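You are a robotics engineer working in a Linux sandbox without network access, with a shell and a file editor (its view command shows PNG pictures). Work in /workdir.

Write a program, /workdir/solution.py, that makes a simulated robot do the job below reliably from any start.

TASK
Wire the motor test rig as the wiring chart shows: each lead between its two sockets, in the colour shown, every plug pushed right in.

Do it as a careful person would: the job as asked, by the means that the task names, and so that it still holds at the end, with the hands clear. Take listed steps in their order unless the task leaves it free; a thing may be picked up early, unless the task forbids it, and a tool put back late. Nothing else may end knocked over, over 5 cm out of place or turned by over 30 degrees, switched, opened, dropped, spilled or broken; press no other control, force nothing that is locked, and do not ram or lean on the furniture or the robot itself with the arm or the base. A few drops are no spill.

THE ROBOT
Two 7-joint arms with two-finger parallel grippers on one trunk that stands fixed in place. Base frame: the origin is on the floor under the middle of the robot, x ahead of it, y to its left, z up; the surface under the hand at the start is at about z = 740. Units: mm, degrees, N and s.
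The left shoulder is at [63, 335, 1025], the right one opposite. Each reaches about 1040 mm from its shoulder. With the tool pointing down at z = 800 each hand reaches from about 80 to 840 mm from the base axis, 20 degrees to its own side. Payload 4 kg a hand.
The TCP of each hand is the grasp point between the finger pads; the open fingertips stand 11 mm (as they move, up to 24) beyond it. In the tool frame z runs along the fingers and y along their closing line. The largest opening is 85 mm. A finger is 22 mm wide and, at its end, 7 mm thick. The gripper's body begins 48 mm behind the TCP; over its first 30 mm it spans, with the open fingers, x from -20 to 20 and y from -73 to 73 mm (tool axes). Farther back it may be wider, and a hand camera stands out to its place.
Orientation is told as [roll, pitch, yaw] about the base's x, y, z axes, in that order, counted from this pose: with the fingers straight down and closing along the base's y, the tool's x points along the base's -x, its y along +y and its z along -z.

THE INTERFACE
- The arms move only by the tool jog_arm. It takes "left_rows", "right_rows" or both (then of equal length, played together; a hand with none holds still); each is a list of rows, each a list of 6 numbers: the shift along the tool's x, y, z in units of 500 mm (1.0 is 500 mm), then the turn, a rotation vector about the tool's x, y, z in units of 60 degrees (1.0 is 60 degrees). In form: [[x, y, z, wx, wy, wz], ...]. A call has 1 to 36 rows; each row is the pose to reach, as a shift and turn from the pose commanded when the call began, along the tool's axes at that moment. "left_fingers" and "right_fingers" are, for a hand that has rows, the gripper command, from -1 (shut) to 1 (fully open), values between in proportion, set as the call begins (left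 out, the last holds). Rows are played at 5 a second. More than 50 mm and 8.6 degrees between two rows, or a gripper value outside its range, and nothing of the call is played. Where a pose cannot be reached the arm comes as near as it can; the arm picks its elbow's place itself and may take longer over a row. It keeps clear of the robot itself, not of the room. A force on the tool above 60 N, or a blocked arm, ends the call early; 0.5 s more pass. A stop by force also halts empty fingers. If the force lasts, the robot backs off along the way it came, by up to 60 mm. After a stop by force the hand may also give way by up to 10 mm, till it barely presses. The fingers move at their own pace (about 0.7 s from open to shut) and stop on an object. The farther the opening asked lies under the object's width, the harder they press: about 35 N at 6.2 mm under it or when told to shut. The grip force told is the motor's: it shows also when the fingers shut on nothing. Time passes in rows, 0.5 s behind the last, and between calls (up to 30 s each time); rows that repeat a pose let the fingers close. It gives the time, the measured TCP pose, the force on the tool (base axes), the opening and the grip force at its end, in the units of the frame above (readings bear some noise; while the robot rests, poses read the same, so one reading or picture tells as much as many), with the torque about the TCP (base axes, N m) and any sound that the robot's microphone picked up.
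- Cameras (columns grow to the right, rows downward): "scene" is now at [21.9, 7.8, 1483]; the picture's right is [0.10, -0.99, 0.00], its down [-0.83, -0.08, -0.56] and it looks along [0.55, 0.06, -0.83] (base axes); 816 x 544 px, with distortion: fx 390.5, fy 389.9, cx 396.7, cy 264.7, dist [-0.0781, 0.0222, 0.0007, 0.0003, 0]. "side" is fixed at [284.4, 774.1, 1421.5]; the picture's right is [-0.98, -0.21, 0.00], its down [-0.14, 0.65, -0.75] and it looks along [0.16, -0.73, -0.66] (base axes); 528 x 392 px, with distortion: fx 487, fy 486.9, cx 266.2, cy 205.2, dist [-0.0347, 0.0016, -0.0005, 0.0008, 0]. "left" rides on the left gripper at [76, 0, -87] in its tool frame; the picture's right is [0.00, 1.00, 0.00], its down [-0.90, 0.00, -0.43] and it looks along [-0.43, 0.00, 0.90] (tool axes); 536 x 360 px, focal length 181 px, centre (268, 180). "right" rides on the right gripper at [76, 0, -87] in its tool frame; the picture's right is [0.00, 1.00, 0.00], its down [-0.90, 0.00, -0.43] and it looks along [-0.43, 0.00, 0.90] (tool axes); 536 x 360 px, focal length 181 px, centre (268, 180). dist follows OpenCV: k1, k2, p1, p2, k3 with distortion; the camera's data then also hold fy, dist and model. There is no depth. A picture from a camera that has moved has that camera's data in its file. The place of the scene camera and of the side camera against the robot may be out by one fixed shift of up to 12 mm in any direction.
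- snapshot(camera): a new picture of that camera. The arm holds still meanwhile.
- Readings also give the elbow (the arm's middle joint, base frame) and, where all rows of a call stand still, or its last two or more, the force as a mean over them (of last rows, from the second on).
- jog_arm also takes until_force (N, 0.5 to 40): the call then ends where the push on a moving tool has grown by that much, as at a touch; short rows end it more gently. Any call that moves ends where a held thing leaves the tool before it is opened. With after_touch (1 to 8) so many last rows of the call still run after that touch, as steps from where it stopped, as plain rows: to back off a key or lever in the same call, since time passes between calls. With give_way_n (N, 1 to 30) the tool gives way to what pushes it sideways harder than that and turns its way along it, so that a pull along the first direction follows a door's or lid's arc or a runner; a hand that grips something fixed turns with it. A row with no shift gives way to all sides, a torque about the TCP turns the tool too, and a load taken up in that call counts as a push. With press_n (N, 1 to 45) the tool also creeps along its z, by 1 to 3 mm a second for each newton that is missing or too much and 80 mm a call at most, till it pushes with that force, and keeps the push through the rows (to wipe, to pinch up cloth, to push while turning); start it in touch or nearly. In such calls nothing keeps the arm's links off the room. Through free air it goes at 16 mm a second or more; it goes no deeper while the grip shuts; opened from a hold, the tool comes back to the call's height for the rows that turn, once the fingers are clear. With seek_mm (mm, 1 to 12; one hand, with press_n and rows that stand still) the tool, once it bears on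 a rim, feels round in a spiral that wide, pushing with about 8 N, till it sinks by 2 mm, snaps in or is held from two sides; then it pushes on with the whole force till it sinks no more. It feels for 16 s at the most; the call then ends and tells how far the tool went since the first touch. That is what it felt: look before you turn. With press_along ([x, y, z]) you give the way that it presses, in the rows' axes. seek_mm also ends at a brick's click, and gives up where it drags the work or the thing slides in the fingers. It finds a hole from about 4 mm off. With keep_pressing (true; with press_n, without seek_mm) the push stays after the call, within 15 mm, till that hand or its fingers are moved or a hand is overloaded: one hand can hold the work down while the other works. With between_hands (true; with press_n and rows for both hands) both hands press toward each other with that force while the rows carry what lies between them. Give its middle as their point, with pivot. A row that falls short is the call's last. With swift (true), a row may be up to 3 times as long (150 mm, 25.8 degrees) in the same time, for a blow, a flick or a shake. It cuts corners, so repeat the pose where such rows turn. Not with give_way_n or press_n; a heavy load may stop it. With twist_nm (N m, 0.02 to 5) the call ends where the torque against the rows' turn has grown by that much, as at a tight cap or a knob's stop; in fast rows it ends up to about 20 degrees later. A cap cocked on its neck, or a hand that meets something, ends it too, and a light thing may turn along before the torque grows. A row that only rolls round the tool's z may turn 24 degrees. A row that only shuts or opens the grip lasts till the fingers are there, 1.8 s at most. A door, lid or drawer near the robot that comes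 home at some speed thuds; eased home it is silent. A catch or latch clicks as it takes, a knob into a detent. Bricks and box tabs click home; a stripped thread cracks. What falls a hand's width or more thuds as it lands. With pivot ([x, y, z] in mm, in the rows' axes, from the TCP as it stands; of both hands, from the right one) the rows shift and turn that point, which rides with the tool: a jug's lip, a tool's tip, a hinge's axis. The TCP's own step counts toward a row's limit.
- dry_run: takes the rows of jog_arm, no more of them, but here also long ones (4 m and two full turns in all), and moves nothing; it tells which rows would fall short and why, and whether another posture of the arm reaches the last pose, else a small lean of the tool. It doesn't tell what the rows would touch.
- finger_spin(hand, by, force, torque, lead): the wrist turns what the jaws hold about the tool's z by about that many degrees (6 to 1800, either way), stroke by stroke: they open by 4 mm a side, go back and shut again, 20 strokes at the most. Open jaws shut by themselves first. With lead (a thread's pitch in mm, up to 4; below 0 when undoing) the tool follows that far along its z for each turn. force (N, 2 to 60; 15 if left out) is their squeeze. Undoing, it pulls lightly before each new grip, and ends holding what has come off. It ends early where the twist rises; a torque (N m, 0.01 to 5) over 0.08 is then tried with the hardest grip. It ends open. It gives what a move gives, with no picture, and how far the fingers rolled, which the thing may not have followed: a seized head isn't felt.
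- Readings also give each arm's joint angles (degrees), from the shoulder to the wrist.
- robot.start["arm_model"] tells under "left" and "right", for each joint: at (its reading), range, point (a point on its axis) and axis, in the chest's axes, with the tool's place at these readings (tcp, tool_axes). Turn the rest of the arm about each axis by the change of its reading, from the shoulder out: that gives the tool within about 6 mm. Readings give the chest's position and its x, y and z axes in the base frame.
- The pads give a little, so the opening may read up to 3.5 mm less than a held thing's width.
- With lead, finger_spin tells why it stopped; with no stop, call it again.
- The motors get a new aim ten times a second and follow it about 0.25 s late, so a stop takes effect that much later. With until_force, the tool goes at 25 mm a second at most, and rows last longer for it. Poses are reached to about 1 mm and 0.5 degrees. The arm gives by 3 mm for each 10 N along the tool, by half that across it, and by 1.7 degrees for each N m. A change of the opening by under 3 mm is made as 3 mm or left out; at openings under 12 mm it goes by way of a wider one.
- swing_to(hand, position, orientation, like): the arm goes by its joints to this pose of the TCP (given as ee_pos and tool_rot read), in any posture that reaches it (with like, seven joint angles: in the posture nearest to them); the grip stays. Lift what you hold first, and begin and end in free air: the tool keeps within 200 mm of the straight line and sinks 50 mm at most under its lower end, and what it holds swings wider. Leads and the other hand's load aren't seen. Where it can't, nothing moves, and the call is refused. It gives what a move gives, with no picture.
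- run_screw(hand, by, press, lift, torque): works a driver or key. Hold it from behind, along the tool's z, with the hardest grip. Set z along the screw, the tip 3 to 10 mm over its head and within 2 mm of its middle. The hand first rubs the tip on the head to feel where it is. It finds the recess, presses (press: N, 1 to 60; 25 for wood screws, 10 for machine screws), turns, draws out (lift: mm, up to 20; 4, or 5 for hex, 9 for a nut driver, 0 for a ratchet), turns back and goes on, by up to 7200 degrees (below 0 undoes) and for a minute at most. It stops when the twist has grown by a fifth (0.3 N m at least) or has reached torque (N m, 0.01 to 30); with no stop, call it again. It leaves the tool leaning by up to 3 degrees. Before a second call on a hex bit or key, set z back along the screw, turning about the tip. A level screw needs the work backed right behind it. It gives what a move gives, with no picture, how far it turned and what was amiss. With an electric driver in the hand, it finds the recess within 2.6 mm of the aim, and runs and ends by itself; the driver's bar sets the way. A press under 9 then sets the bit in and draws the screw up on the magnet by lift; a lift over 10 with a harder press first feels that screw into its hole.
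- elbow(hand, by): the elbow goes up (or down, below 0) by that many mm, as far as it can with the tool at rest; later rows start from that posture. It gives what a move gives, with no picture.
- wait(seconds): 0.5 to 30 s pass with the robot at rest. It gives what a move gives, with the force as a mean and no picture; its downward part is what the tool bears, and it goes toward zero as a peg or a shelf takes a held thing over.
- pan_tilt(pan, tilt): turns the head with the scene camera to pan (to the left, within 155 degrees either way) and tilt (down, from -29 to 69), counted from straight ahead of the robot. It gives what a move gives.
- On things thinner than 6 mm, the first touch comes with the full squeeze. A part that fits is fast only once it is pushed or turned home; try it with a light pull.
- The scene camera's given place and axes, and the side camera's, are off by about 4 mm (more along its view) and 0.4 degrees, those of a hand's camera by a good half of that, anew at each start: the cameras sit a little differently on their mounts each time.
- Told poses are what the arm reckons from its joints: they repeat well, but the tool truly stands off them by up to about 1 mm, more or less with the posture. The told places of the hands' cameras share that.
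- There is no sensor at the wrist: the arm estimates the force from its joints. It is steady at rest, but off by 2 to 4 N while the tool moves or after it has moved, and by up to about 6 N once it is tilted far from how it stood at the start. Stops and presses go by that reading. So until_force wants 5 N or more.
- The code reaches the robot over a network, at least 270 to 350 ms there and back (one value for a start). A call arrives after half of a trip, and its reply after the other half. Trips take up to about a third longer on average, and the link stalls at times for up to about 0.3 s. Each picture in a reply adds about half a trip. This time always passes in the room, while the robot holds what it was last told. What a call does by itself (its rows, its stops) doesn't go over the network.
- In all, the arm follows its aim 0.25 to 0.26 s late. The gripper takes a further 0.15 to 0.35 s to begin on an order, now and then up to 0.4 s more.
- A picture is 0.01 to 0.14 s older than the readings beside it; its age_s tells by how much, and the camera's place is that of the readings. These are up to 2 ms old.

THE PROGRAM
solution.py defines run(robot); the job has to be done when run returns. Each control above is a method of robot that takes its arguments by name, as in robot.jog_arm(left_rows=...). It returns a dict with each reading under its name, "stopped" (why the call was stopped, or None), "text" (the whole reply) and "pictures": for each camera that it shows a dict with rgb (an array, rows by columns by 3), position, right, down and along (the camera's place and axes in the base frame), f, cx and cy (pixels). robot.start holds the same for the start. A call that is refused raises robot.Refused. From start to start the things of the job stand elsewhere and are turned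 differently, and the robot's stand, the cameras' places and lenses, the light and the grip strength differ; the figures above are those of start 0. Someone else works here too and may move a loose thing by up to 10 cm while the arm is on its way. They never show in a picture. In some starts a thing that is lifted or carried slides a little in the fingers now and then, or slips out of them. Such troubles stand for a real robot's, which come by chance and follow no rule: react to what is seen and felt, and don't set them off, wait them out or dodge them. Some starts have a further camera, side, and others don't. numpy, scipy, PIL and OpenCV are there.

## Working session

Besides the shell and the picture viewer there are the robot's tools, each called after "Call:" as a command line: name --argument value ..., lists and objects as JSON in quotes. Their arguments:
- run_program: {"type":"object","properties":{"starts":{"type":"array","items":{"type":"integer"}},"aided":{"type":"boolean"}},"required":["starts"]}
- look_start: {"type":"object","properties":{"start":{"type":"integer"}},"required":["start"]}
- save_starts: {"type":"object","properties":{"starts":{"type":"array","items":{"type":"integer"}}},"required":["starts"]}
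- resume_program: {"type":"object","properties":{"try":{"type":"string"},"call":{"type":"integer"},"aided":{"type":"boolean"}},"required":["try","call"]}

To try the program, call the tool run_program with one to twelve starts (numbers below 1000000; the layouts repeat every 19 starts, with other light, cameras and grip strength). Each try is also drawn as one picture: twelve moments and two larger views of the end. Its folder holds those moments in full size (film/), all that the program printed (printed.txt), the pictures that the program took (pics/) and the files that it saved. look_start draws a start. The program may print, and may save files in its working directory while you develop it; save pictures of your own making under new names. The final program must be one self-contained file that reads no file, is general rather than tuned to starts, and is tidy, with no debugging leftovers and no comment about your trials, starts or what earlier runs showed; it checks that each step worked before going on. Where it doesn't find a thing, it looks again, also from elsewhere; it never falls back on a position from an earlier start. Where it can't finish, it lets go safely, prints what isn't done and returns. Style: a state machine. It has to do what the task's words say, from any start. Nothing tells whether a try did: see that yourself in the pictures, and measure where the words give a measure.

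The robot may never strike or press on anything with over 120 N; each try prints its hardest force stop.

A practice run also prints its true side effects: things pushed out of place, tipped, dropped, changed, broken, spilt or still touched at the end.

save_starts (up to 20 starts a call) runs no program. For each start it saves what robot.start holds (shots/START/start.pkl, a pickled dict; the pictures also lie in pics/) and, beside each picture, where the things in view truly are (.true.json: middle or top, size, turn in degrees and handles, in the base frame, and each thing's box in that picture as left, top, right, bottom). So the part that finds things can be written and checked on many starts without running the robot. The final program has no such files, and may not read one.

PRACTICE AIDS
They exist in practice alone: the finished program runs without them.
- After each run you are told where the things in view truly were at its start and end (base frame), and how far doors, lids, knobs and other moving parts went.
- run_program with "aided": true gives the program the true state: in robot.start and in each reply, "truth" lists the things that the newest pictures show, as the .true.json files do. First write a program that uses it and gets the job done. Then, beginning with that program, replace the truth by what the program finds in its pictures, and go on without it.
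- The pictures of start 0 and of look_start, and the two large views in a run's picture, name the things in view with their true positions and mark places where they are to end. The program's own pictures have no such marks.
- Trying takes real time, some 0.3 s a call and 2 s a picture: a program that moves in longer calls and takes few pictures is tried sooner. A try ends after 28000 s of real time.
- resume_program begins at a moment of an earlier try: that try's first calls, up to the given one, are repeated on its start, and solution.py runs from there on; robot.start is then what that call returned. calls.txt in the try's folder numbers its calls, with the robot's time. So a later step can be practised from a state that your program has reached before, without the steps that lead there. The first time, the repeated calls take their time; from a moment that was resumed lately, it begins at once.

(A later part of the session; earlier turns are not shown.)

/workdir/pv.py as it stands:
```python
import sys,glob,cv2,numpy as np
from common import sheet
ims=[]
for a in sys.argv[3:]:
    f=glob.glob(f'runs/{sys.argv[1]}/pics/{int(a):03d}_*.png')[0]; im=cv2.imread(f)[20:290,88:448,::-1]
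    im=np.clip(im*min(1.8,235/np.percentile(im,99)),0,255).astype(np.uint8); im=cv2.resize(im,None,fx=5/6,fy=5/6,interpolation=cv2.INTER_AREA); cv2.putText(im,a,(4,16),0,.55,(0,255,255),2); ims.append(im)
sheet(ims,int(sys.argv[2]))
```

```bash
cd /workdir && sed -n 1,380p src/h_main.py
```

```text
# ----------------------------------------------------------------------------------------- the job

class End:
    """One plug of a lead: where it is and where it has to go."""

    def __init__(self, hand, colour, slot, socket, standing):
        self.hand, self.colour, self.slot, self.socket = hand, colour, slot, socket
        self.partner = None
        self.standing = standing    # whether it is thought to stand in its slot
        self.lies_at = None         # where it was last known to lie
        self.laid = False           # whether it was put down out of the way, to wait for its turn
        self.done = False
        self.tries = self.setbacks = self.hauls = 0
        self.failures = []

    def can_be_hauled(self):
        return self.hauls < 3 and (self.partner.done or self.partner.standing)

    def urgency(self):
        """Plugs that lie about come first, and those that give trouble last."""
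        return 2 if self.setbacks >= 3 else int(self.standing or self.laid)

    def note_failure(self, place, axes=TOOL_DOWN):
        self.setbacks += 1
        self.failures.append((place, axes))

    def distrust(self, place, axes=TOOL_DOWN):
        """A cost for grips and slots that are like those that have failed."""
        return sum(25 * np.exp(-np.sum((place - at) ** 2) / 50 - np.sum((axes - turned) ** 2) / 0.15)
                   for at, turned in self.failures)


def grip_place(foot, axes):
    """Where the TCP grips the upright plug with this foot."""
    return foot + GRIP_HEIGHT * UP - PAD_POINT * axes[:, 2]


def loose_grips(plug):
    """Ways to grip a lying plug, as (cost, kind, yaw, pitch, opening, where the middle of the fingertips goes)."""
    aside = heading(plug.yaw + 90)
    attitudes = [(25 + 0.2 * abs(pitch), "across", about, pitch) for about in (0, 180) for pitch in (0, 15, -15, -30)]
    attitudes += [(0.6 * more, "slanted", 0, SLANT + more - 90 - plug.slope) for more in (0, 5, 10, 15)
                  if -25 < plug.slope < 15 + more]
    gaps = (6.5, 6.5), (8, 3), (3, 8), (2.5, 2.5), (8, 0.8), (0.8, 8)
    for attitude, twist, along, (left, right) in product(attitudes, range(-24, 25, 12), (0, 4, -5), gaps):
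        cost, kind, about, pitch = attitude
        width = 2 * PLUG_RADIUS + 20 * np.tan(np.radians(abs(twist)))
        cost += 8 / (min(left, right) + 0.5) + 0.4 * abs(twist) + max(along, -2.5 * along)
        middle = plug.foot + (GRIP_HEIGHT + along - 4 * (kind == "slanted")) * plug.axis + (left - right) / 2 * aside
        yield cost, kind, plug.yaw + about + twist, pitch, width + left + right, middle
    for about, shift, along in product((90, -90), (0, 3, -3, 6, -6), (0, 4, -4)):
        middle = plug.middle + (along - PIN_LENGTH / 2) * plug.axis + shift * aside
        yield 40 + abs(shift) + abs(along) + abs(plug.slope), "endwise", plug.yaw + about, 0, 58, middle


class Wiring:
    """The state machine. Each state is a method that returns the next one."""

    def __init__(self, robot):
        self.robot = robot
        self.hands = [Hand(robot, name) for name in ("left", "right")]
        self.head_poses = iter(HEAD_POSES)
        self.unsurveyed = list(self.hands)
        self.board = self.chart = None
        self.wires, self.ends, self.racks = [], [], {}
        self.unseen, self.shaken = set(), set()     # plugs in their sockets, yet to be looked at or pushed again
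        self.hand = self.end = None                 # who works, and on which plug
        self.hold = self.loose = None               # how that plug is held, or how it lies
        self.lay_pose = self.lay_spot = None        # how and where it can be put down
        self.spin = 0.0                             # how it is to be turned
        self.yaw = self.rack_yaw = 0.0              # the tool's yaw for setting it in, and for putting it back
        self.target = self.depth = None             # the hole, and how far the tip was felt to be below the TCP
        self.attempts = self.mishaps = 0            # at this hole, and steps that broke off

    def run(self):
        state = self.study_chart
        while state is not None and self.mishaps <= MAX_MISHAPS + 1:
            print('=====', state.__name__, self.end and self.end.socket)  #D
            try:
                state = state()
            except (self.robot.Refused, ValueError) as error:
                print(f"The step '{state.__name__}' broke off: {error}")
                self.mishaps += 1
                state = self.let_go
        missing = self.free_sockets()
        print("Not done: no plug is home in " + ", ".join(missing) if missing else "Done: every lead is wired.")

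    # ---- what is known of the rig

    def free_sockets(self):
        taken = {end.socket for end in self.ends if end.done}
        return [name for name in SOCKETS if name not in taken]

    def on_own_side(self, spot):
        """The place of a spot of the board that is given for the left hand, mirrored for the right one."""
        return self.board.place(np.multiply(spot, (1, self.hand.side)))

    def foot_of(self, end):
        return self.board.socket(end.socket) if end.done else end.slot

    def upright_plugs(self):
        """The colour and the foot of each plug that stands in a rack or a socket."""
        return [(end.colour, self.foot_of(end)) for end in self.ends if end.done or end.standing]

    def ground(self, points, margin=0.0):
        """The height of whatever stands within the margin of each point, leads aside."""
        board = self.board
        x, y, _ = board.local(points).T
        height = np.full(len(points), board.table)
        for (x0, x1, y0, y1), top, _ in ((BOARD_SPAN, 0, None),) + PARTS:
            covered = (x > x0 - margin) & (x < x1 + margin) & (y > y0 - margin) & (y < y1 + margin)
            height[covered] = board.origin[2] + top
        for slots in self.racks.values():
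            way, offsets = unit(slots[-1] - slots[0]), points - slots.mean(0)
            along, across = np.abs(offsets @ way), np.abs(offsets @ np.cross(UP, way))
            height[(along < RACK_PITCH * 3.8 + margin) & (across < RACK_WIDTH / 2 + margin)] = slots[0, 2]
        for _, foot in self.upright_plugs():
            height[np.linalg.norm((points - foot)[:, :2], axis=1) < PLUG_RADIUS + 1.5 + margin] = foot[2] + BODY_LENGTH
        return height

    def strain(self, place, axes, yaw, opening=GRIP_OPENING):
        """How awkward a pose is for the working hand: its last joint, its reach and the chart count."""
        hand = self.hand
        wound = hand.wound(place, yaw)
        joint = 0.3 * max(0, 35 - wound, wound - 140) + 10 * max(0, 14 - wound, wound - 346)
        stretch = hand.stretch(np.array([place, np.r_[place[:2], self.board.origin[2] + 95]]), axes).max()
        room = self.chart.clearance(place + hand_shape(opening) @ axes.T).min()
        return joint + 2 * max(0, stretch) + 3 * max(0, 14 - room)

    def crowding(self, place, axes, opening):
        """A cost for a pose in which the hand would touch the rig, or nearly so."""
        points = place + hand_shape(opening) @ axes.T
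        inside, near, fairly_near = ((self.ground(points, margin) - points[:, 2]).max() for margin in (0, 1.2, 3))
        return (inside > 0) * (40 + 3 * inside) + 8 * (near > 0) + 6 * (fairly_near > 0)

    def pinches_upright(self, place, axes, opening):
        """Whether a plug that stands somewhere would be between the fingers."""
        tops = np.array([foot + (BODY_LENGTH - 3) * UP for _, foot in self.upright_plugs()]).reshape(-1, 3)
        x, y, z = ((tops - place) @ axes).T
        return np.any((np.abs(x) < 11 + PLUG_RADIUS) & (np.abs(y) < opening / 2) & (z < finger_reach(opening)))

    def track_board(self, view, search=True, afresh=False):
        """Correct the board's place by the free sockets in view; search for it if they aren't as expected."""
        board, rings = self.board, find_rings(view, self.board, self.free_sockets())
        if search and (afresh or not rings):
            moved, _ = search_board(view, self.board, 110, 12)
            found = find_rings(view, moved, self.free_sockets())
            print('searched', moved.pose - self.board.pose, len(found), len(rings))  #D
            if len(found) > len(rings):
                board, rings = moved, found
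        if rings:
            self.board = fit_board(view, rings, board)
        print('rings', len(rings), self.board.pose - board.pose)  #D

    def take_turn(self, hand):
        """One arm works at a time, from a good posture and with the other out of its way."""
        if self.hand is not None and (self.hand is not hand or hand.cramped):
            self.hand.park()
        self.hand = hand
        return hand

    def look_down(self, spot, height=70):
        """A picture from right above the spot, or from as near to that as the reach and the chart allow."""
        hand, height = self.hand, self.board.origin[2] + height
        axes = tool_axes(hand.side * 90)
        place = hand.within_reach(np.r_[spot[:2], height] - CAMERA_OFFSET * axes[:, 0], axes)
        while self.chart.clearance(place + hand_shape(GRIP_OPENING) @ axes.T).min() < 15:
            place[0] -= 5
        hand.travel(place, axes, height, opening=GRIP_OPENING)
        return hand.look()

    # ---- states: getting to know the rig

    def study_chart(self):
        """Find the board and read the chart with the head's camera, from another angle each time."""
        for hand in self.hands:
            hand.park()
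        for head_pose in self.head_poses:
            if head_pose:
                self.robot.pan_tilt(**head_pose)
            view = View(self.robot.snapshot(camera="scene")["pictures"]["scene"])
            board, _ = search_board(view, Board(*WORK_AREA, TABLE_HEIGHT + BOARD_HEIGHT, 0), WORK_REACH, 30)
            chart = search_chart(view, board)
            wires = chart and read_chart(view, chart)
            print('chart', head_pose, board.pose, wires and len(wires))  #D
            if wires:
                self.board, self.chart, self.wires = board, chart, wires
                return self.survey
        return self.finish

    def survey(self):
        """Calibrate the next hand's camera on the board."""
        hand = self.take_turn(self.unsurveyed[0])
        side, views, rings = hand.side, [], []
        for offset, yaw, pitch, roll in SURVEY_POSES:
            axes = tool_axes(side * yaw, pitch, side * roll)
            place = hand.within_reach(self.board.origin + np.multiply(offset, (1, side, 1)), axes)
            hand.travel(place, axes, self.board.origin[2] + (80 if views else 150))
            views.append(hand.look())
            board, _ = search_board(views[-1], self.board, *((12, 1.5) if any(rings) else (110, 9)))
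            found = find_rings(views[-1], board, self.free_sockets())
            if len(found) >= 3:
                self.board = fit_board(views[-1], found, board, free_height=True)
            rings.append(find_rings(views[-1], self.board, self.free_sockets()) if len(found) >= 3 else {})
            print(self.board.pose, len(rings[-1]))  #D
        if sum(map(bool, rings)) < 3:
            return self.study_chart
        hand.mount, self.board = calibrate(views, rings, self.board)
        view, names = next(pair for pair in zip(views, rings) if pair[1])
        hand.white = paper_white(view, self.board, names)
        print('mount', hand.mount, self.board.pose, 'white', hand.white)  #D
        return self.read_rack

    def read_rack(self):
        """List the plugs in the rack on the working hand's side, and give each its socket."""
        hand, ends = self.hand, []
        for spot in (None,) + RACK_SPOTS:
            view = hand.look() if spot is None else self.look_down(self.on_own_side(spot), 130)
            slots, colours, scores = find_rack(view, self.board, hand.side)
            print(slots[0], slots[-1], colours, scores)  #D
            found = self.match_leads(slots, colours, scores > 0.3)
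            if len(found) > len(ends):
                ends, self.racks[hand] = found, slots
            if len(ends) == RACK_SLOTS:
                break
        self.ends += ends
        self.unsurveyed.remove(hand)
        return self.choose

    def match_leads(self, slots, colours, filled):
        """The ends of the rack's leads. Each lead gets the open wire of its colour that lies most on its side."""
        hand, ends = self.hand, []
        for k, colour in enumerate(colours):
            taken = {end.socket for end in self.ends + ends}
            wires = [wire[1:] for wire in self.wires if wire[0] == colour and wire[1] not in taken]
            if wires and filled[2 * k:2 * k + 2].any():
                sockets = max(wires, key=lambda names: hand.side * sum(SOCKETS[name][1] for name in names))
                sockets = sorted(sockets, key=lambda name: (SOCKETS[name][0], -hand.side * SOCKETS[name][1]))
                pair = [End(hand, colour, slots[i], name, filled[i]) for i, name in enumerate(sockets, 2 * k)]
                pair[0].partner, pair[1].partner = pair[1], pair[0]
                ends += pair
        return ends

    def next_end(self):
        """The plug whose turn it is. Those in a rack go from its near end to the far one."""
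        return min((end for end in self.ends if not end.done and end.tries < MAX_TRIES), key=End.urgency, default=None)

    def choose(self):
        if self.hand.popped:
            self.shaken = {end for end in self.ends if end.done}
            self.unseen |= self.shaken
            self.hand.popped = False
        self.end = self.next_end()
        if self.shaken or (self.unseen and not self.end):
            return self.inspect
        if not self.end:
            return self.survey if self.unsurveyed else self.finish
        self.end.tries += 1
        self.take_turn(self.end.hand)
        return self.find if self.end.standing else self.search

    # ---- states: from the rack to the socket

    def attitudes(self, foot, target, spin):
        """Yaws for gripping and for inserting, `spin` apart if possible, and a pitch that suits both."""
        hand, side, best = self.hand, self.hand.side, (np.inf,)
        slacks = 0, -10, 10, -20, 20, -40, 40, -70, 70, -110, 110
        for slack, pitch, yaw in product(slacks, range(0, -31, -3), range(-20, 161, 5)):
            yaws = side * yaw, side * (yaw + slack) + spin
            past_the_stop = abs(hand.wound(foot, yaws[0]) - hand.wound(target, yaws[1])) > 180
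            cost = 0.5 * abs(pitch) + 0.3 * abs(slack) + 0.02 * abs(side * yaws[1] - 60) + 1000 * past_the_stop
            for at, angle in zip((foot, target), yaws):
                if cost < best[0]:
                    axes = tool_axes(angle, pitch)
                    place = grip_place(at, axes)
                    cost += self.strain(place, axes, angle) + (self.end.distrust(place, axes) if self.end else 0)
            if cost < best[0]:
                best = cost, *yaws, pitch
        return best[1:]

    def sight_upright(self):
        """Look closely at the upright plug, from two sides if in doubt: its foot and its cord's bearing, or Nones."""
        hand, end = self.hand, self.end
        guess = self.foot_of(end)
        others = [self.look_down(guess - (50, 0, 0))] if end.tries > 1 else []
        yaw, _, pitch = self.attitudes(guess, self.board.socket(end.socket), 0)
        axes = tool_axes(yaw, pitch)
        hand.travel(grip_place(guess, axes) + 45 * UP + 15 * heading(yaw), axes, self.board.origin[2] + 75,
                    opening=GRIP_OPENING)
        view = hand.look()
        foot, score = fit_standing([view], end.colour, guess)
        score = min([score] + [fit_standing([other], end.colour, foot, 1.0)[1] for other in others])
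        print('plug', foot, foot - guess, round(score, 2), 'cord', cord_bearing(view, end.colour, foot))  #D
        return (foot, cord_bearing(view, end.colour, foot)) if score > UPRIGHT_SCORE else (None, None)

    def grip_upright(self, foot, target, spin):
        """Grip the upright plug so that it can be turned by `spin` and set in the target. True if it is held."""
        hand, end = self.hand, self.end
        self.rack_yaw, self.yaw, pitch = self.attitudes(foot, target, spin)
        axes = tool_axes(self.rack_yaw, pitch)
        place = grip_place(foot, axes)
        if hand.move((place + 28 * UP, axes)) and hand.move((place, axes), step=12):
            hand.grip(0)
            if 11.0 < hand.opening < 13.6:
                self.hold = Hold(hand.axes.T @ (foot - hand.position) * (1, 0, 1), -pitch)
                self.lay_spot = self.outside(end.slot)
                self.lay_pose = self.lay_spot + 40 * UP, axes
                end.standing = end.done = end.laid = False
                end.lies_at = None
                return True
        print('! bad grip', end.socket, hand.opening)  #D
        end.note_failure(place, axes)
        hand.grip(GRIP_OPENING)
        hand.rise(45)
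        return False

    def find(self):
        """Find the plug in its slot, and how to turn it so that its cord will lie clear of the other plugs."""
        hand, end = self.hand, self.end
        foot, cord = self.sight_upright()
        if foot is None:
            end.standing = False
            return self.search
        end.slot = foot
        way = hand.side * (bearing(foot - self.board.socket(end.socket)) - self.board.yaw)
        at_edge = abs(SOCKETS[end.socket][1]) > 80
        way = np.clip(way + CORD_SWEEP, *CORD_WAYS[at_edge]) + hand.side * self.board.yaw
        self.spin = np.clip(wrap(hand.side * way - (hand.side * 90 if cord is None else cord)), -110, 110)
        return self.pick

    def pick(self):
        end = self.end
        if self.grip_upright(end.slot, self.board.socket(end.socket), self.spin):
            return self.carry
        end.standing = end.setbacks % 2 == 1    # after every second failure it is searched for afresh
        return self.choose

    def over(self, target, height):
        """The pose that holds the plug upright with its tip this high over the target."""
        axes = tool_axes(self.yaw, -self.hold.lean)
        return target + height * UP + axes @ (self.hand.bias - self.hold.tip), axes

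    def sunk(self):
        """How far the held plug's tip is below the rim of the target."""
        return self.target[2] - (self.hand.position + self.hand.axes @ self.hold.tip)[2]

    def miss(self):
        """How far the hand has gone sideways from its aim."""
        return (self.hand.position - self.over(self.target, 0)[0]) * (1, 1, 0)

    def carry(self):
        """Lift the plug and bring it over its socket, stopping if its cord pulls."""
        hand, socket = self.hand, self.board.socket(self.end.socket)
        self.depth, self.attempts = None, 0
        place, axes = self.over(socket, CARRY_HEIGHT)
        way = hand.position + 25 * UP, np.r_[hand.position[:2], place[2]], (place, axes)
        arrived = hand.move(*way, step=20, until_force=CORD_PULL)
        if not hand.holding:
            return self.lost
        if arrived:
            return self.aim
        print('! carry fell short', self.end.socket, hand.reply["stopped"], (place - hand.position).round())  #D
        self.end.note_failure(grip_place(socket, axes), axes)
        return self.stand if hand.fell_short else self.unhook

    def unhook(self):
        """Lift the cord off what holds it, such as the rack's near end. Failing that, put the plug back."""
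        hand, anchor = self.hand, self.foot_of(self.end.partner)
        place, axes = self.over(self.board.socket(self.end.socket), CARRY_HEIGHT)
        spot = anchor + 0.3 * CORD_LENGTH * heading(bearing(self.racks[hand][0] - anchor))
        high = hand.within_reach(spot + 0.75 * CORD_LENGTH * UP, hand.axes)
        hand.move(np.r_[hand.position[:2], max(hand.position[2], place[2])], np.r_[spot[:2], place[2] + 30], high,
                  step=20, until_force=CORD_PULL)
        print('! unhook', hand.reply["stopped"], (high - hand.position).round())  #D
        self.robot.snapshot(camera='scene')  #D
        arrived = hand.holding and hand.move((place, axes), step=20, until_force=CORD_PULL)
        self.robot.snapshot(camera='scene')  #D
        if not hand.holding:
            return self.lost
        return self.aim if arrived else self.stand
```

```bash
cd /workdir && sed -n 380,740p src/h_main.py
```

```text
        return self.aim if arrived else self.stand

    def aim(self):
        """Correct the hold and the socket's place by pictures from over the socket."""
        hand = self.hand
        for high in (True, False):
            if not high:
                hand.move(self.over(self.board.socket(self.end.socket), 10), step=12, until_force=12)
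            if not hand.holding:
                return self.lost
            view, before = hand.look(), self.board
            self.track_board(view, search=high, afresh=self.attempts >= 2)
            hold = measure_hold(view, self.end.colour, hand.pose, self.hold, self.depth)
            print('aim', hold and (hold.tip - self.hold.tip, round(hold.lean - self.hold.lean, 1)))  #D
            self.hold, self.depth = hold or self.hold, None
            if high and np.linalg.norm(self.board.origin - before.origin) > 10:
                hand.move(self.over(self.board.socket(self.end.socket), CARRY_HEIGHT))
        self.target = self.board.socket(self.end.socket)
        return self.insert

    def feel_for_hole(self, spiral):
        """Touch down on the target, and feel round for its hole if need be. True once the pin is well in."""
        hand = self.hand
        hand.move(self.over(self.target, 5), step=10, until_force=12)
        if hand.holding:
            hand.move(self.over(self.target, -7.5), step=2, until_force=6)
        print('touch', round(self.sunk(), 1))  #D
        if hand.holding and self.sunk() > 3.5:
            hand.press(10, rows=4, give_way_n=1)
            print('direct', round(self.sunk(), 1))  #D
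        self.depth = hand.position[2] - self.target[2]
        if hand.holding and -3.5 < self.sunk() < 7:
            hand.press(10, seek_mm=spiral)
            print('sought', round(self.sunk(), 1))  #D
            if hand.holding and 3 < self.sunk() < 7:
                hand.press(10, rows=6, give_way_n=1)
                print('! pressed on', round(self.sunk(), 1))  #D
        return hand.holding and 6.5 < self.sunk() < PIN_LENGTH + 6

    def insert(self):
        """Set the pin in its socket and push the plug home, giving way sideways so that it doesn't jam."""
        hand, end = self.hand, self.end
        if not self.feel_for_hole(4):
            if not hand.holding:
                return self.lost
            self.attempts += 1
            print('! no hole', end.socket, round(self.sunk(), 1))  #D
            hand.rise(CARRY_HEIGHT)
            return self.aim if self.attempts < 4 else self.stand
        snapped = hand.heard("snap")
        hand.press(20, rows=8, give_way_n=1)
        snapped |= hand.heard("snap")
        print('RESULT', end.socket, snapped, round(self.sunk(), 1), 'miss', hand.axes.T @ self.miss(), 'bias', hand.bias)  #D
        if snapped:
            hand.misses.append(hand.bias + hand.axes.T @ self.miss())
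            self.set_done(end)
        hand.grip(GRIP_OPENING)
        hand.rise(50)
        return self.choose if snapped else self.seat

    def set_done(self, end):
        end.done = True
        self.unseen.add(end)

    def press_top(self, end):
        """Push on the top of a plug in its socket with the shut fingertips. True if it is there, and home."""
        hand = self.hand
        top = self.board.socket(end.socket) + BODY_LENGTH * UP
        yaw, _, pitch = self.attitudes(top, top, 0)
        axes = tool_axes(yaw, pitch)
        place = top - finger_reach(0) * axes[:, 2]
        hand.travel(place + 22 * UP, axes, top[2] + 45, opening=0)
        hand.move(place - 8 * UP, step=2, until_force=6)
        touched = hand.position[2] > place[2] - 5
        print('top touch', hand.position - place)  #D
        if touched:
            hand.press(22, rows=8, give_way_n=1)
        home = touched and (hand.heard("snap") or abs(hand.position[2] - place[2]) < 2.5)
        print('! top', end.socket, home, round(hand.position[2] - place[2], 1))  #D
        hand.rise(45)
        return home

    def seat(self):
        if self.press_top(self.end):
            self.set_done(self.end)
        return self.choose

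    # ---- states: a plug that lies about

    def lost(self):
        """The plug has left the fingers. It may have dropped back into its slot."""
        print('! lost', self.end.socket)  #D
        self.hand.grip(max(GRIP_OPENING, self.hand.opening))
        self.end.standing, self.end.tries = True, self.end.tries + 1
        return self.find

    def look_for_loose(self, spots):
        """Pictures from over the spots, without the things that could be taken for the lost plug."""
        colour, views = self.end.colour, [self.look_down(spot) for spot in spots]
        for view in views:
            for foot in (foot for shade, foot in self.upright_plugs() if shade == colour):
                view.hide(colour, outline(view, foot, UP, 1.5))
            for span, top, _ in (part for part in PARTS if part[2] == colour):
                corners = self.board.place([(x, y) for x in span[:2] for y in span[2:]])
                view.hide(colour, np.r_[corners, corners + top / 2 * UP])
        return views

    def examine(self, place):
        """Look closely at what may be the lost plug; give it if it is."""
        offsets = (-55, 0), (0, -45 * self.hand.side), (45, 0)
        views = self.look_for_loose([place[:2] + offset for offset in offsets])
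        spots = spot_loose(views, self.end.colour, [(at - 50, at + 50) for at in place[:2]], [place[2] - PLUG_RADIUS])
        fits = [fit_loose(views, self.end.colour, spot) for spot in [place] + spots[:2]]
        plug, score = max(fits, key=lambda fit: fit[1])
        print('examine', place, round(score, 2), plug and (plug.middle - 7.5 * plug.axis, round(wrap(plug.yaw)), round(plug.slope)))  #D
        return plug if score > LOOSE_SCORE else None

    def search(self):
        """Look for the plug in its socket, where it last lay, beside the board, on the board and outside."""
        hand, end = self.hand, self.end
        print('search', end.socket)  #D
        first, views, tried = self.racks[hand][0], [], []
        if not end.laid:
            views = self.look_for_loose([self.board.socket(end.socket) + (ahead, 0, 0) for ahead in (-45, 45)])
            self.track_board(views[0])
            if self.stands_in_socket(end, views):
                return self.seat
        self.loose = None if end.lies_at is None else self.examine(end.lies_at)
        area = (first[0] - 70, first[0] + 400), sorted(first[1] + hand.side * np.array([-330, 260]))
        for outward in (85, -25, 170, -135) if end.laid else (-25, -135, 85, -245):
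            if self.loose:
                break
            views += self.look_for_loose([first + (ahead, hand.side * outward, 0) for ahead in (40, 150, 260)])
            spots = spot_loose(views, end.colour, area, np.linspace(self.board.table, self.board.origin[2], 3))
            spots = [spot for spot in spots if self.chart.clearance(spot) > 0
                     and self.ground(spot[None])[0] < spot[2] + 8]
            fits = sorted((fit_loose(views, end.colour, spot) for spot in spots[:14]), key=lambda fit: -fit[1])
            print('fits', [(p.middle, round(p.slope), round(s, 2)) for p, s in fits[:4] if p])  #D
            for plug in [plug for plug, score in fits[:4] if score > LOOSE_SCORE - 0.15]:
                if not self.loose and all(np.linalg.norm(plug.middle - at) > 15 for at in tried):
                    tried.append(plug.middle)
                    self.loose = self.examine(plug.middle)
        end.lies_at, end.laid = self.loose and self.loose.middle, False
        if self.loose:
            return self.pick_loose
        print('! not found', end.socket)  #D
        if end.can_be_hauled():
            return self.haul
        end.standing, end.tries, end.setbacks = True, end.tries + 3, end.setbacks + 3
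        return self.choose

    def stands_in_socket(self, end, views):
        foot = self.board.socket(end.socket)
        views = [view for view in views if view.shows(foot) and np.linalg.norm((view.position - foot)[:2]) < 130]
        scores = sorted(max(fit_standing([view], end.colour, foot + rise * UP, 2.0)[1] for rise in (0, 5))
                        for view in views)
        print('stands', end.socket, np.array(scores))  #D
        return len(scores) >= 2 and scores[-2] > 0.4

    def outside(self, slot):
        """Where a plug lies on the open table beside this slot."""
        return np.r_[slot[:2] + (0, self.hand.side * 100), self.board.table + PLUG_RADIUS]

    def clear_spot(self):
        """The place outside the rack that is most free of leads, within the reach of the cord and the arm."""
        hand, end, slots = self.hand, self.end, self.racks[self.hand]
        middle = self.outside(end.slot)
        view = self.look_down(middle)
        grid = middle + level_grid((-160, 161), (-70, 71), 0, 2.0)
        leads = np.max([view.sample(view.patches(colour), grid) for colour in COLOURS], 0)
        cost = 400 * ndimage.gaussian_filter(np.where(view.shows(grid), leads, 0.1), 9)
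        cost += np.abs(grid - middle) @ (0.1, 0.3, 0)
        for excess in (np.linalg.norm(grid - self.foot_of(end.partner), axis=-1) - 290,
                       hand.stretch(grid + 130 * UP, TOOL_DOWN) + 15, 75 - self.chart.clearance(grid),
                       slots[0, 0] - grid[..., 0], hand.side * (middle[1] - grid[..., 1]) - 35):
            cost += 2 * np.maximum(excess, 0)
        return grid.reshape(-1, 3)[np.argmin(cost)]

    def best_loose_grip(self):
        """The grip for the lying plug that has the most room: (kind, place, axes, opening)."""
        hand, plug, best = self.hand, self.loose, (np.inf,)
        floor = self.ground(plug.middle[None])[0]
        for cost, kind, yaw, pitch, opening, middle in sorted(loose_grips(plug), key=lambda grip: grip[0]):
            if cost >= best[0]:
                break
            axes = tool_axes(yaw, pitch)
            tips = np.r_[middle[:2], np.clip(floor + 1, middle[2] - 9, middle[2] - 4) + 11.5 * abs(axes[2, 0])]
            place = tips - finger_reach(opening) * axes[:, 2]
            cost += self.crowding(place, axes, opening) + self.end.distrust(place, axes)
            cost += 100 * self.pinches_upright(place, axes, opening)
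            cost += 0.5 * self.strain(place, axes, yaw, opening) + 5 * max(0, hand.stretch(place + 80 * UP, axes))
            wound = (hand.wound(place, yaw) + LAY_WAY - hand.side * plug.yaw) % 360
            cost += (kind != "slanted") * (max(0, 20 - wound, wound - 340) + 0.05 * abs(wound - 100))
            if cost < best[0]:
                best = cost, kind, place, axes, opening
                note = kind, round(cost), 'yaw', round(wrap(yaw)), 'pitch', round(pitch), 'opening', round(opening), 'crowd', round(self.crowding(place, axes, opening)), 'plug', plug.middle.round(), round(wrap(plug.yaw)), round(plug.slope)  #D
        print('grip', self.end.socket, *note)  #D
        return best[1:]

    def pick_loose(self):
        """Grip the lying plug: on the slant if there is room, so that it can be stood up, else as it fits."""
        hand, end, plug = self.hand, self.end, self.loose
        kind, place, axes, opening = self.best_loose_grip()
        if end.can_be_hauled() and (self.crowding(place, axes, opening) > 40 or end.setbacks >= 2):
            return self.haul
        print('!', end.socket, kind)  #D
        self.lay_spot = self.clear_spot()
        width = BODY_LENGTH + PIN_LENGTH if kind == "endwise" else 2 * PLUG_RADIUS
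        above = np.r_[place[:2], self.board.origin[2] + 70]
        if hand.travel(above, axes, above[2], opening=opening):
            hand.move((place + 18 * UP, axes), step=15, until_force=10)
            touched = not hand.move((place - UP, axes), step=3, until_force=6)
            if 2 < hand.position[2] - place[2] < 18:
                hand.press(8, rows=6, give_way_n=2)
            print('down', hand.position - place, touched)  #D
            if hand.position[2] < place[2] + 3.5:
                lift = finger_reach(width) - finger_reach(opening) + 0.8 * touched
                hand.move(np.r_[hand.position[:2], max(hand.position[2], place[2] - 1) + lift])
                hand.grip(0)
        if hand.holding and width - 3.5 < hand.opening < width + 4:
            lean = np.degrees(np.arccos(-hand.axes[:, 2] @ plug.axis))
            self.hold = Hold(hand.axes.T @ (plug.foot - hand.position) * (1, 0, 1), -lean)
            swing = turn(UP, wrap(hand.side * LAY_WAY - plug.yaw))
            self.lay_pose = self.lay_spot + swing @ (hand.position - plug.middle), swing @ hand.axes
            hand.rise(30, step=3, until_force=CORD_PULL)
            free = not hand.reply["stopped"]
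            if free and hand.move(np.r_[hand.position[:2], self.board.origin[2] + 95], step=15) and hand.holding:
                end.laid, end.setbacks = True, 0
                return self.stand if kind == "slanted" and self.next_end() in (end, None) else self.lay_down
        print('! bad loose grip', hand.opening, round(hand.position[2] - place[2]))  #D
        end.note_failure(place, axes)
        hand.grip(opening)
        hand.move(np.r_[hand.position[:2], max(hand.position[2], above[2])], step=20)
        return self.choose

    def haul(self):
        """Fetch a plug out of a tight or unknown place by its lead.

        Its partner is lifted until the plug hangs free, so that it can be let down outside the rack, and put back.
        """
        hand, end, partner = self.hand, self.end, self.end.partner
        spot = self.clear_spot()
        source = (end.slot + self.board.socket(end.socket)) / 2 if end.lies_at is None else end.lies_at
        put_back = self.carry if partner.done else self.stand
        end.hauls, self.end = end.hauls + 1, partner
        foot, _ = self.sight_upright()
        if foot is None or not self.grip_upright(foot, foot, 0):
            return self.choose
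        self.unseen.discard(partner)
        hand.rise(24, step=3)
        hand.popped = False
        low, high = self.board.table + CORD_LENGTH * np.array([0.55, 1.35])
        axes = tool_axes(bearing(source - hand.shoulder) + hand.side * 40, HAUL_PITCH)
        hand.move(hand.position + 70 * UP, (np.r_[source[:2], low], axes), step=20)
        if hand.holding:
            hand.move(np.r_[source[:2], high], step=10, until_force=CORD_PULL)
        print('! haul', end.socket, hand.reply["stopped"])  #D
        self.robot.snapshot(camera='scene')  #D
        if hand.holding and not hand.reply["stopped"]:
            hand.move(np.r_[spot[:2], high], np.r_[spot[:2], self.board.table + 0.85 * CORD_LENGTH], step=8)
            self.robot.snapshot(camera='scene')  #D
            end.lies_at, end.laid, end.setbacks = spot, True, 0
        if hand.holding:
            hand.move(self.over(foot, 75), step=15)
        self.robot.snapshot(camera='scene')  #D
        return put_back if hand.holding else self.lost

    def lay_down(self):
        """Put the plug on the open table outside the rack, turned so that it can be gripped on the slant."""
        hand, end = self.hand, self.end
        place, axes = self.lay_pose
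        hand.travel(place + 40 * UP, axes, self.board.origin[2] + 95, step=25)
        if not hand.holding:
            return self.lost
        hand.move((place - 3 * UP, axes), step=4, until_force=6)
        print('laid', self.lay_spot, hand.holding, hand.position - place)  #D
        end.lies_at, end.laid = self.lay_spot, True
        hand.grip(max(GRIP_OPENING, hand.opening + 14))
        hand.move(np.r_[hand.position[:2], self.board.origin[2] + 70], step=20)
        return self.choose

    def stand(self):
        """Stand the held plug in a free slot of the rack, from where it can be gripped afresh."""
        hand, end, options = self.hand, self.end, []
        taken = [foot for _, foot in self.upright_plugs()]
        liked = hand.side * 130 if self.hold.slanted else self.rack_yaw
        for slot, self.yaw in product(self.racks[hand], liked + hand.side * np.arange(-60, 6, 5)):
            if all(np.linalg.norm(slot - foot) > 15 for foot in taken):
                pose = self.over(slot, -PIN_LENGTH)
                cost = self.strain(*pose, self.yaw) + self.crowding(*pose, GRIP_OPENING) + end.distrust(slot)
                cost += 0.1 * np.linalg.norm(slot - end.slot) + 0.3 * abs(self.yaw - liked)
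                options.append((cost, self.yaw, slot))
        _, self.yaw, slot = min(options, key=lambda option: option[0])
        print('stand', slot, self.yaw, round(_), self.hold.foot, round(self.hold.lean))  #D
        arrived = hand.travel(*self.over(slot, 27), self.board.origin[2] + 95, step=25)
        for _ in range(3 if arrived else 0):
            if not hand.holding:
                return self.lost
            view = hand.look()
            hold = measure_hold(view, end.colour, hand.pose, self.hold)
            self.target = find_slot(view, slot)
            print('slanted', hold and (hand.axes @ (hold.tip - self.hold.tip), round(hold.lean, 1)), self.target - slot)  #D
            self.hold = hold or self.hold
            if self.hold.lean < -SLANT - 19:
                break
            if self.feel_for_hole(3) and self.sunk() > 10.5 and np.linalg.norm(self.miss()) < 5:
                print('! stood', end.socket, round(self.sunk()))  #D
                hand.grip(GRIP_OPENING)
                back = hand.position - 30 * hand.axes[:, 2]
                hand.move(back, back + 50 * UP, step=15)
                end.slot, end.standing = self.target, True
                return self.choose
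            print('! no stand', end.socket, self.miss(), round(self.sunk(), 1))  #D
            hand.move(hand.position + 25 * UP, self.over(slot, 27))
        end.note_failure(slot)
        return self.lay_down

    # ---- states: the end

    def inspect(self):
        """See that one hand's plugs are in their sockets. Push on those that don't show, or that were shaken."""
        hands = [end.hand for end in self.unseen]
        hand = self.take_turn(self.hand if self.hand in hands else hands[0])
        views = [self.look_down(self.on_own_side(spot)) for spot in INSPECTION_SPOTS]
        self.track_board(views[1], search=bool(self.shaken))
        for end in self.ends:
            if end.hand is hand and end in self.unseen:
                if end in self.shaken or not self.stands_in_socket(end, views):
                    end.done = self.press_top(end)
                self.unseen.discard(end)
                self.shaken.discard(end)
        return self.choose

    def let_go(self):
        """After a step that broke off: set down what is held, rise, and go on unless it happens too often."""
        hand = self.hand
        if hand is not None:
            if hand.holding:
                hand.move(np.r_[hand.position[:2], self.board.table], step=6, until_force=6)
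                hand.grip(max(GRIP_OPENING, hand.opening + 14))
            hand.rise(80)
            hand.park()
        if self.mishaps >= MAX_MISHAPS:
            return self.finish
        return self.study_chart if hand is None else self.choose

    def finish(self):
        if self.hand is not None:
            self.hand.park()
        self.robot.snapshot(camera='scene')  #D


def run(robot):
    Wiring(robot).run()
```

```bash
cd /workdir && python pv.py 036_start412 4 304 310 312 318 320 332 334 339 342 423 432 434; sed -n 262,286p runs/036_start412/calls.txt | cut -c1-170
```

```text
262 567.8 s jog_arm
263 569.6 s jog_arm
264 571.2 s jog_arm
265 581.3 s jog_arm
266 581.6 s snapshot
267 584.5 s jog_arm
268 584.9 s snapshot
269 586.5 s jog_arm
270 588.2 s jog_arm
271 599.5 s jog_arm
272 601.5 s jog_arm
273 603.2 s jog_arm
274 603.6 s snapshot
275 605.9 s jog_arm
276 606.2 s snapshot
277 607.9 s jog_arm
278 609.9 s jog_arm
279 627.3 s jog_arm
280 629.7 s jog_arm
281 631.6 s jog_arm
282 633.2 s jog_arm
283 635.3 s jog_arm
284 639.5 s jog_arm
285 641.2 s jog_arm
286 644.5 s jog_arm
```

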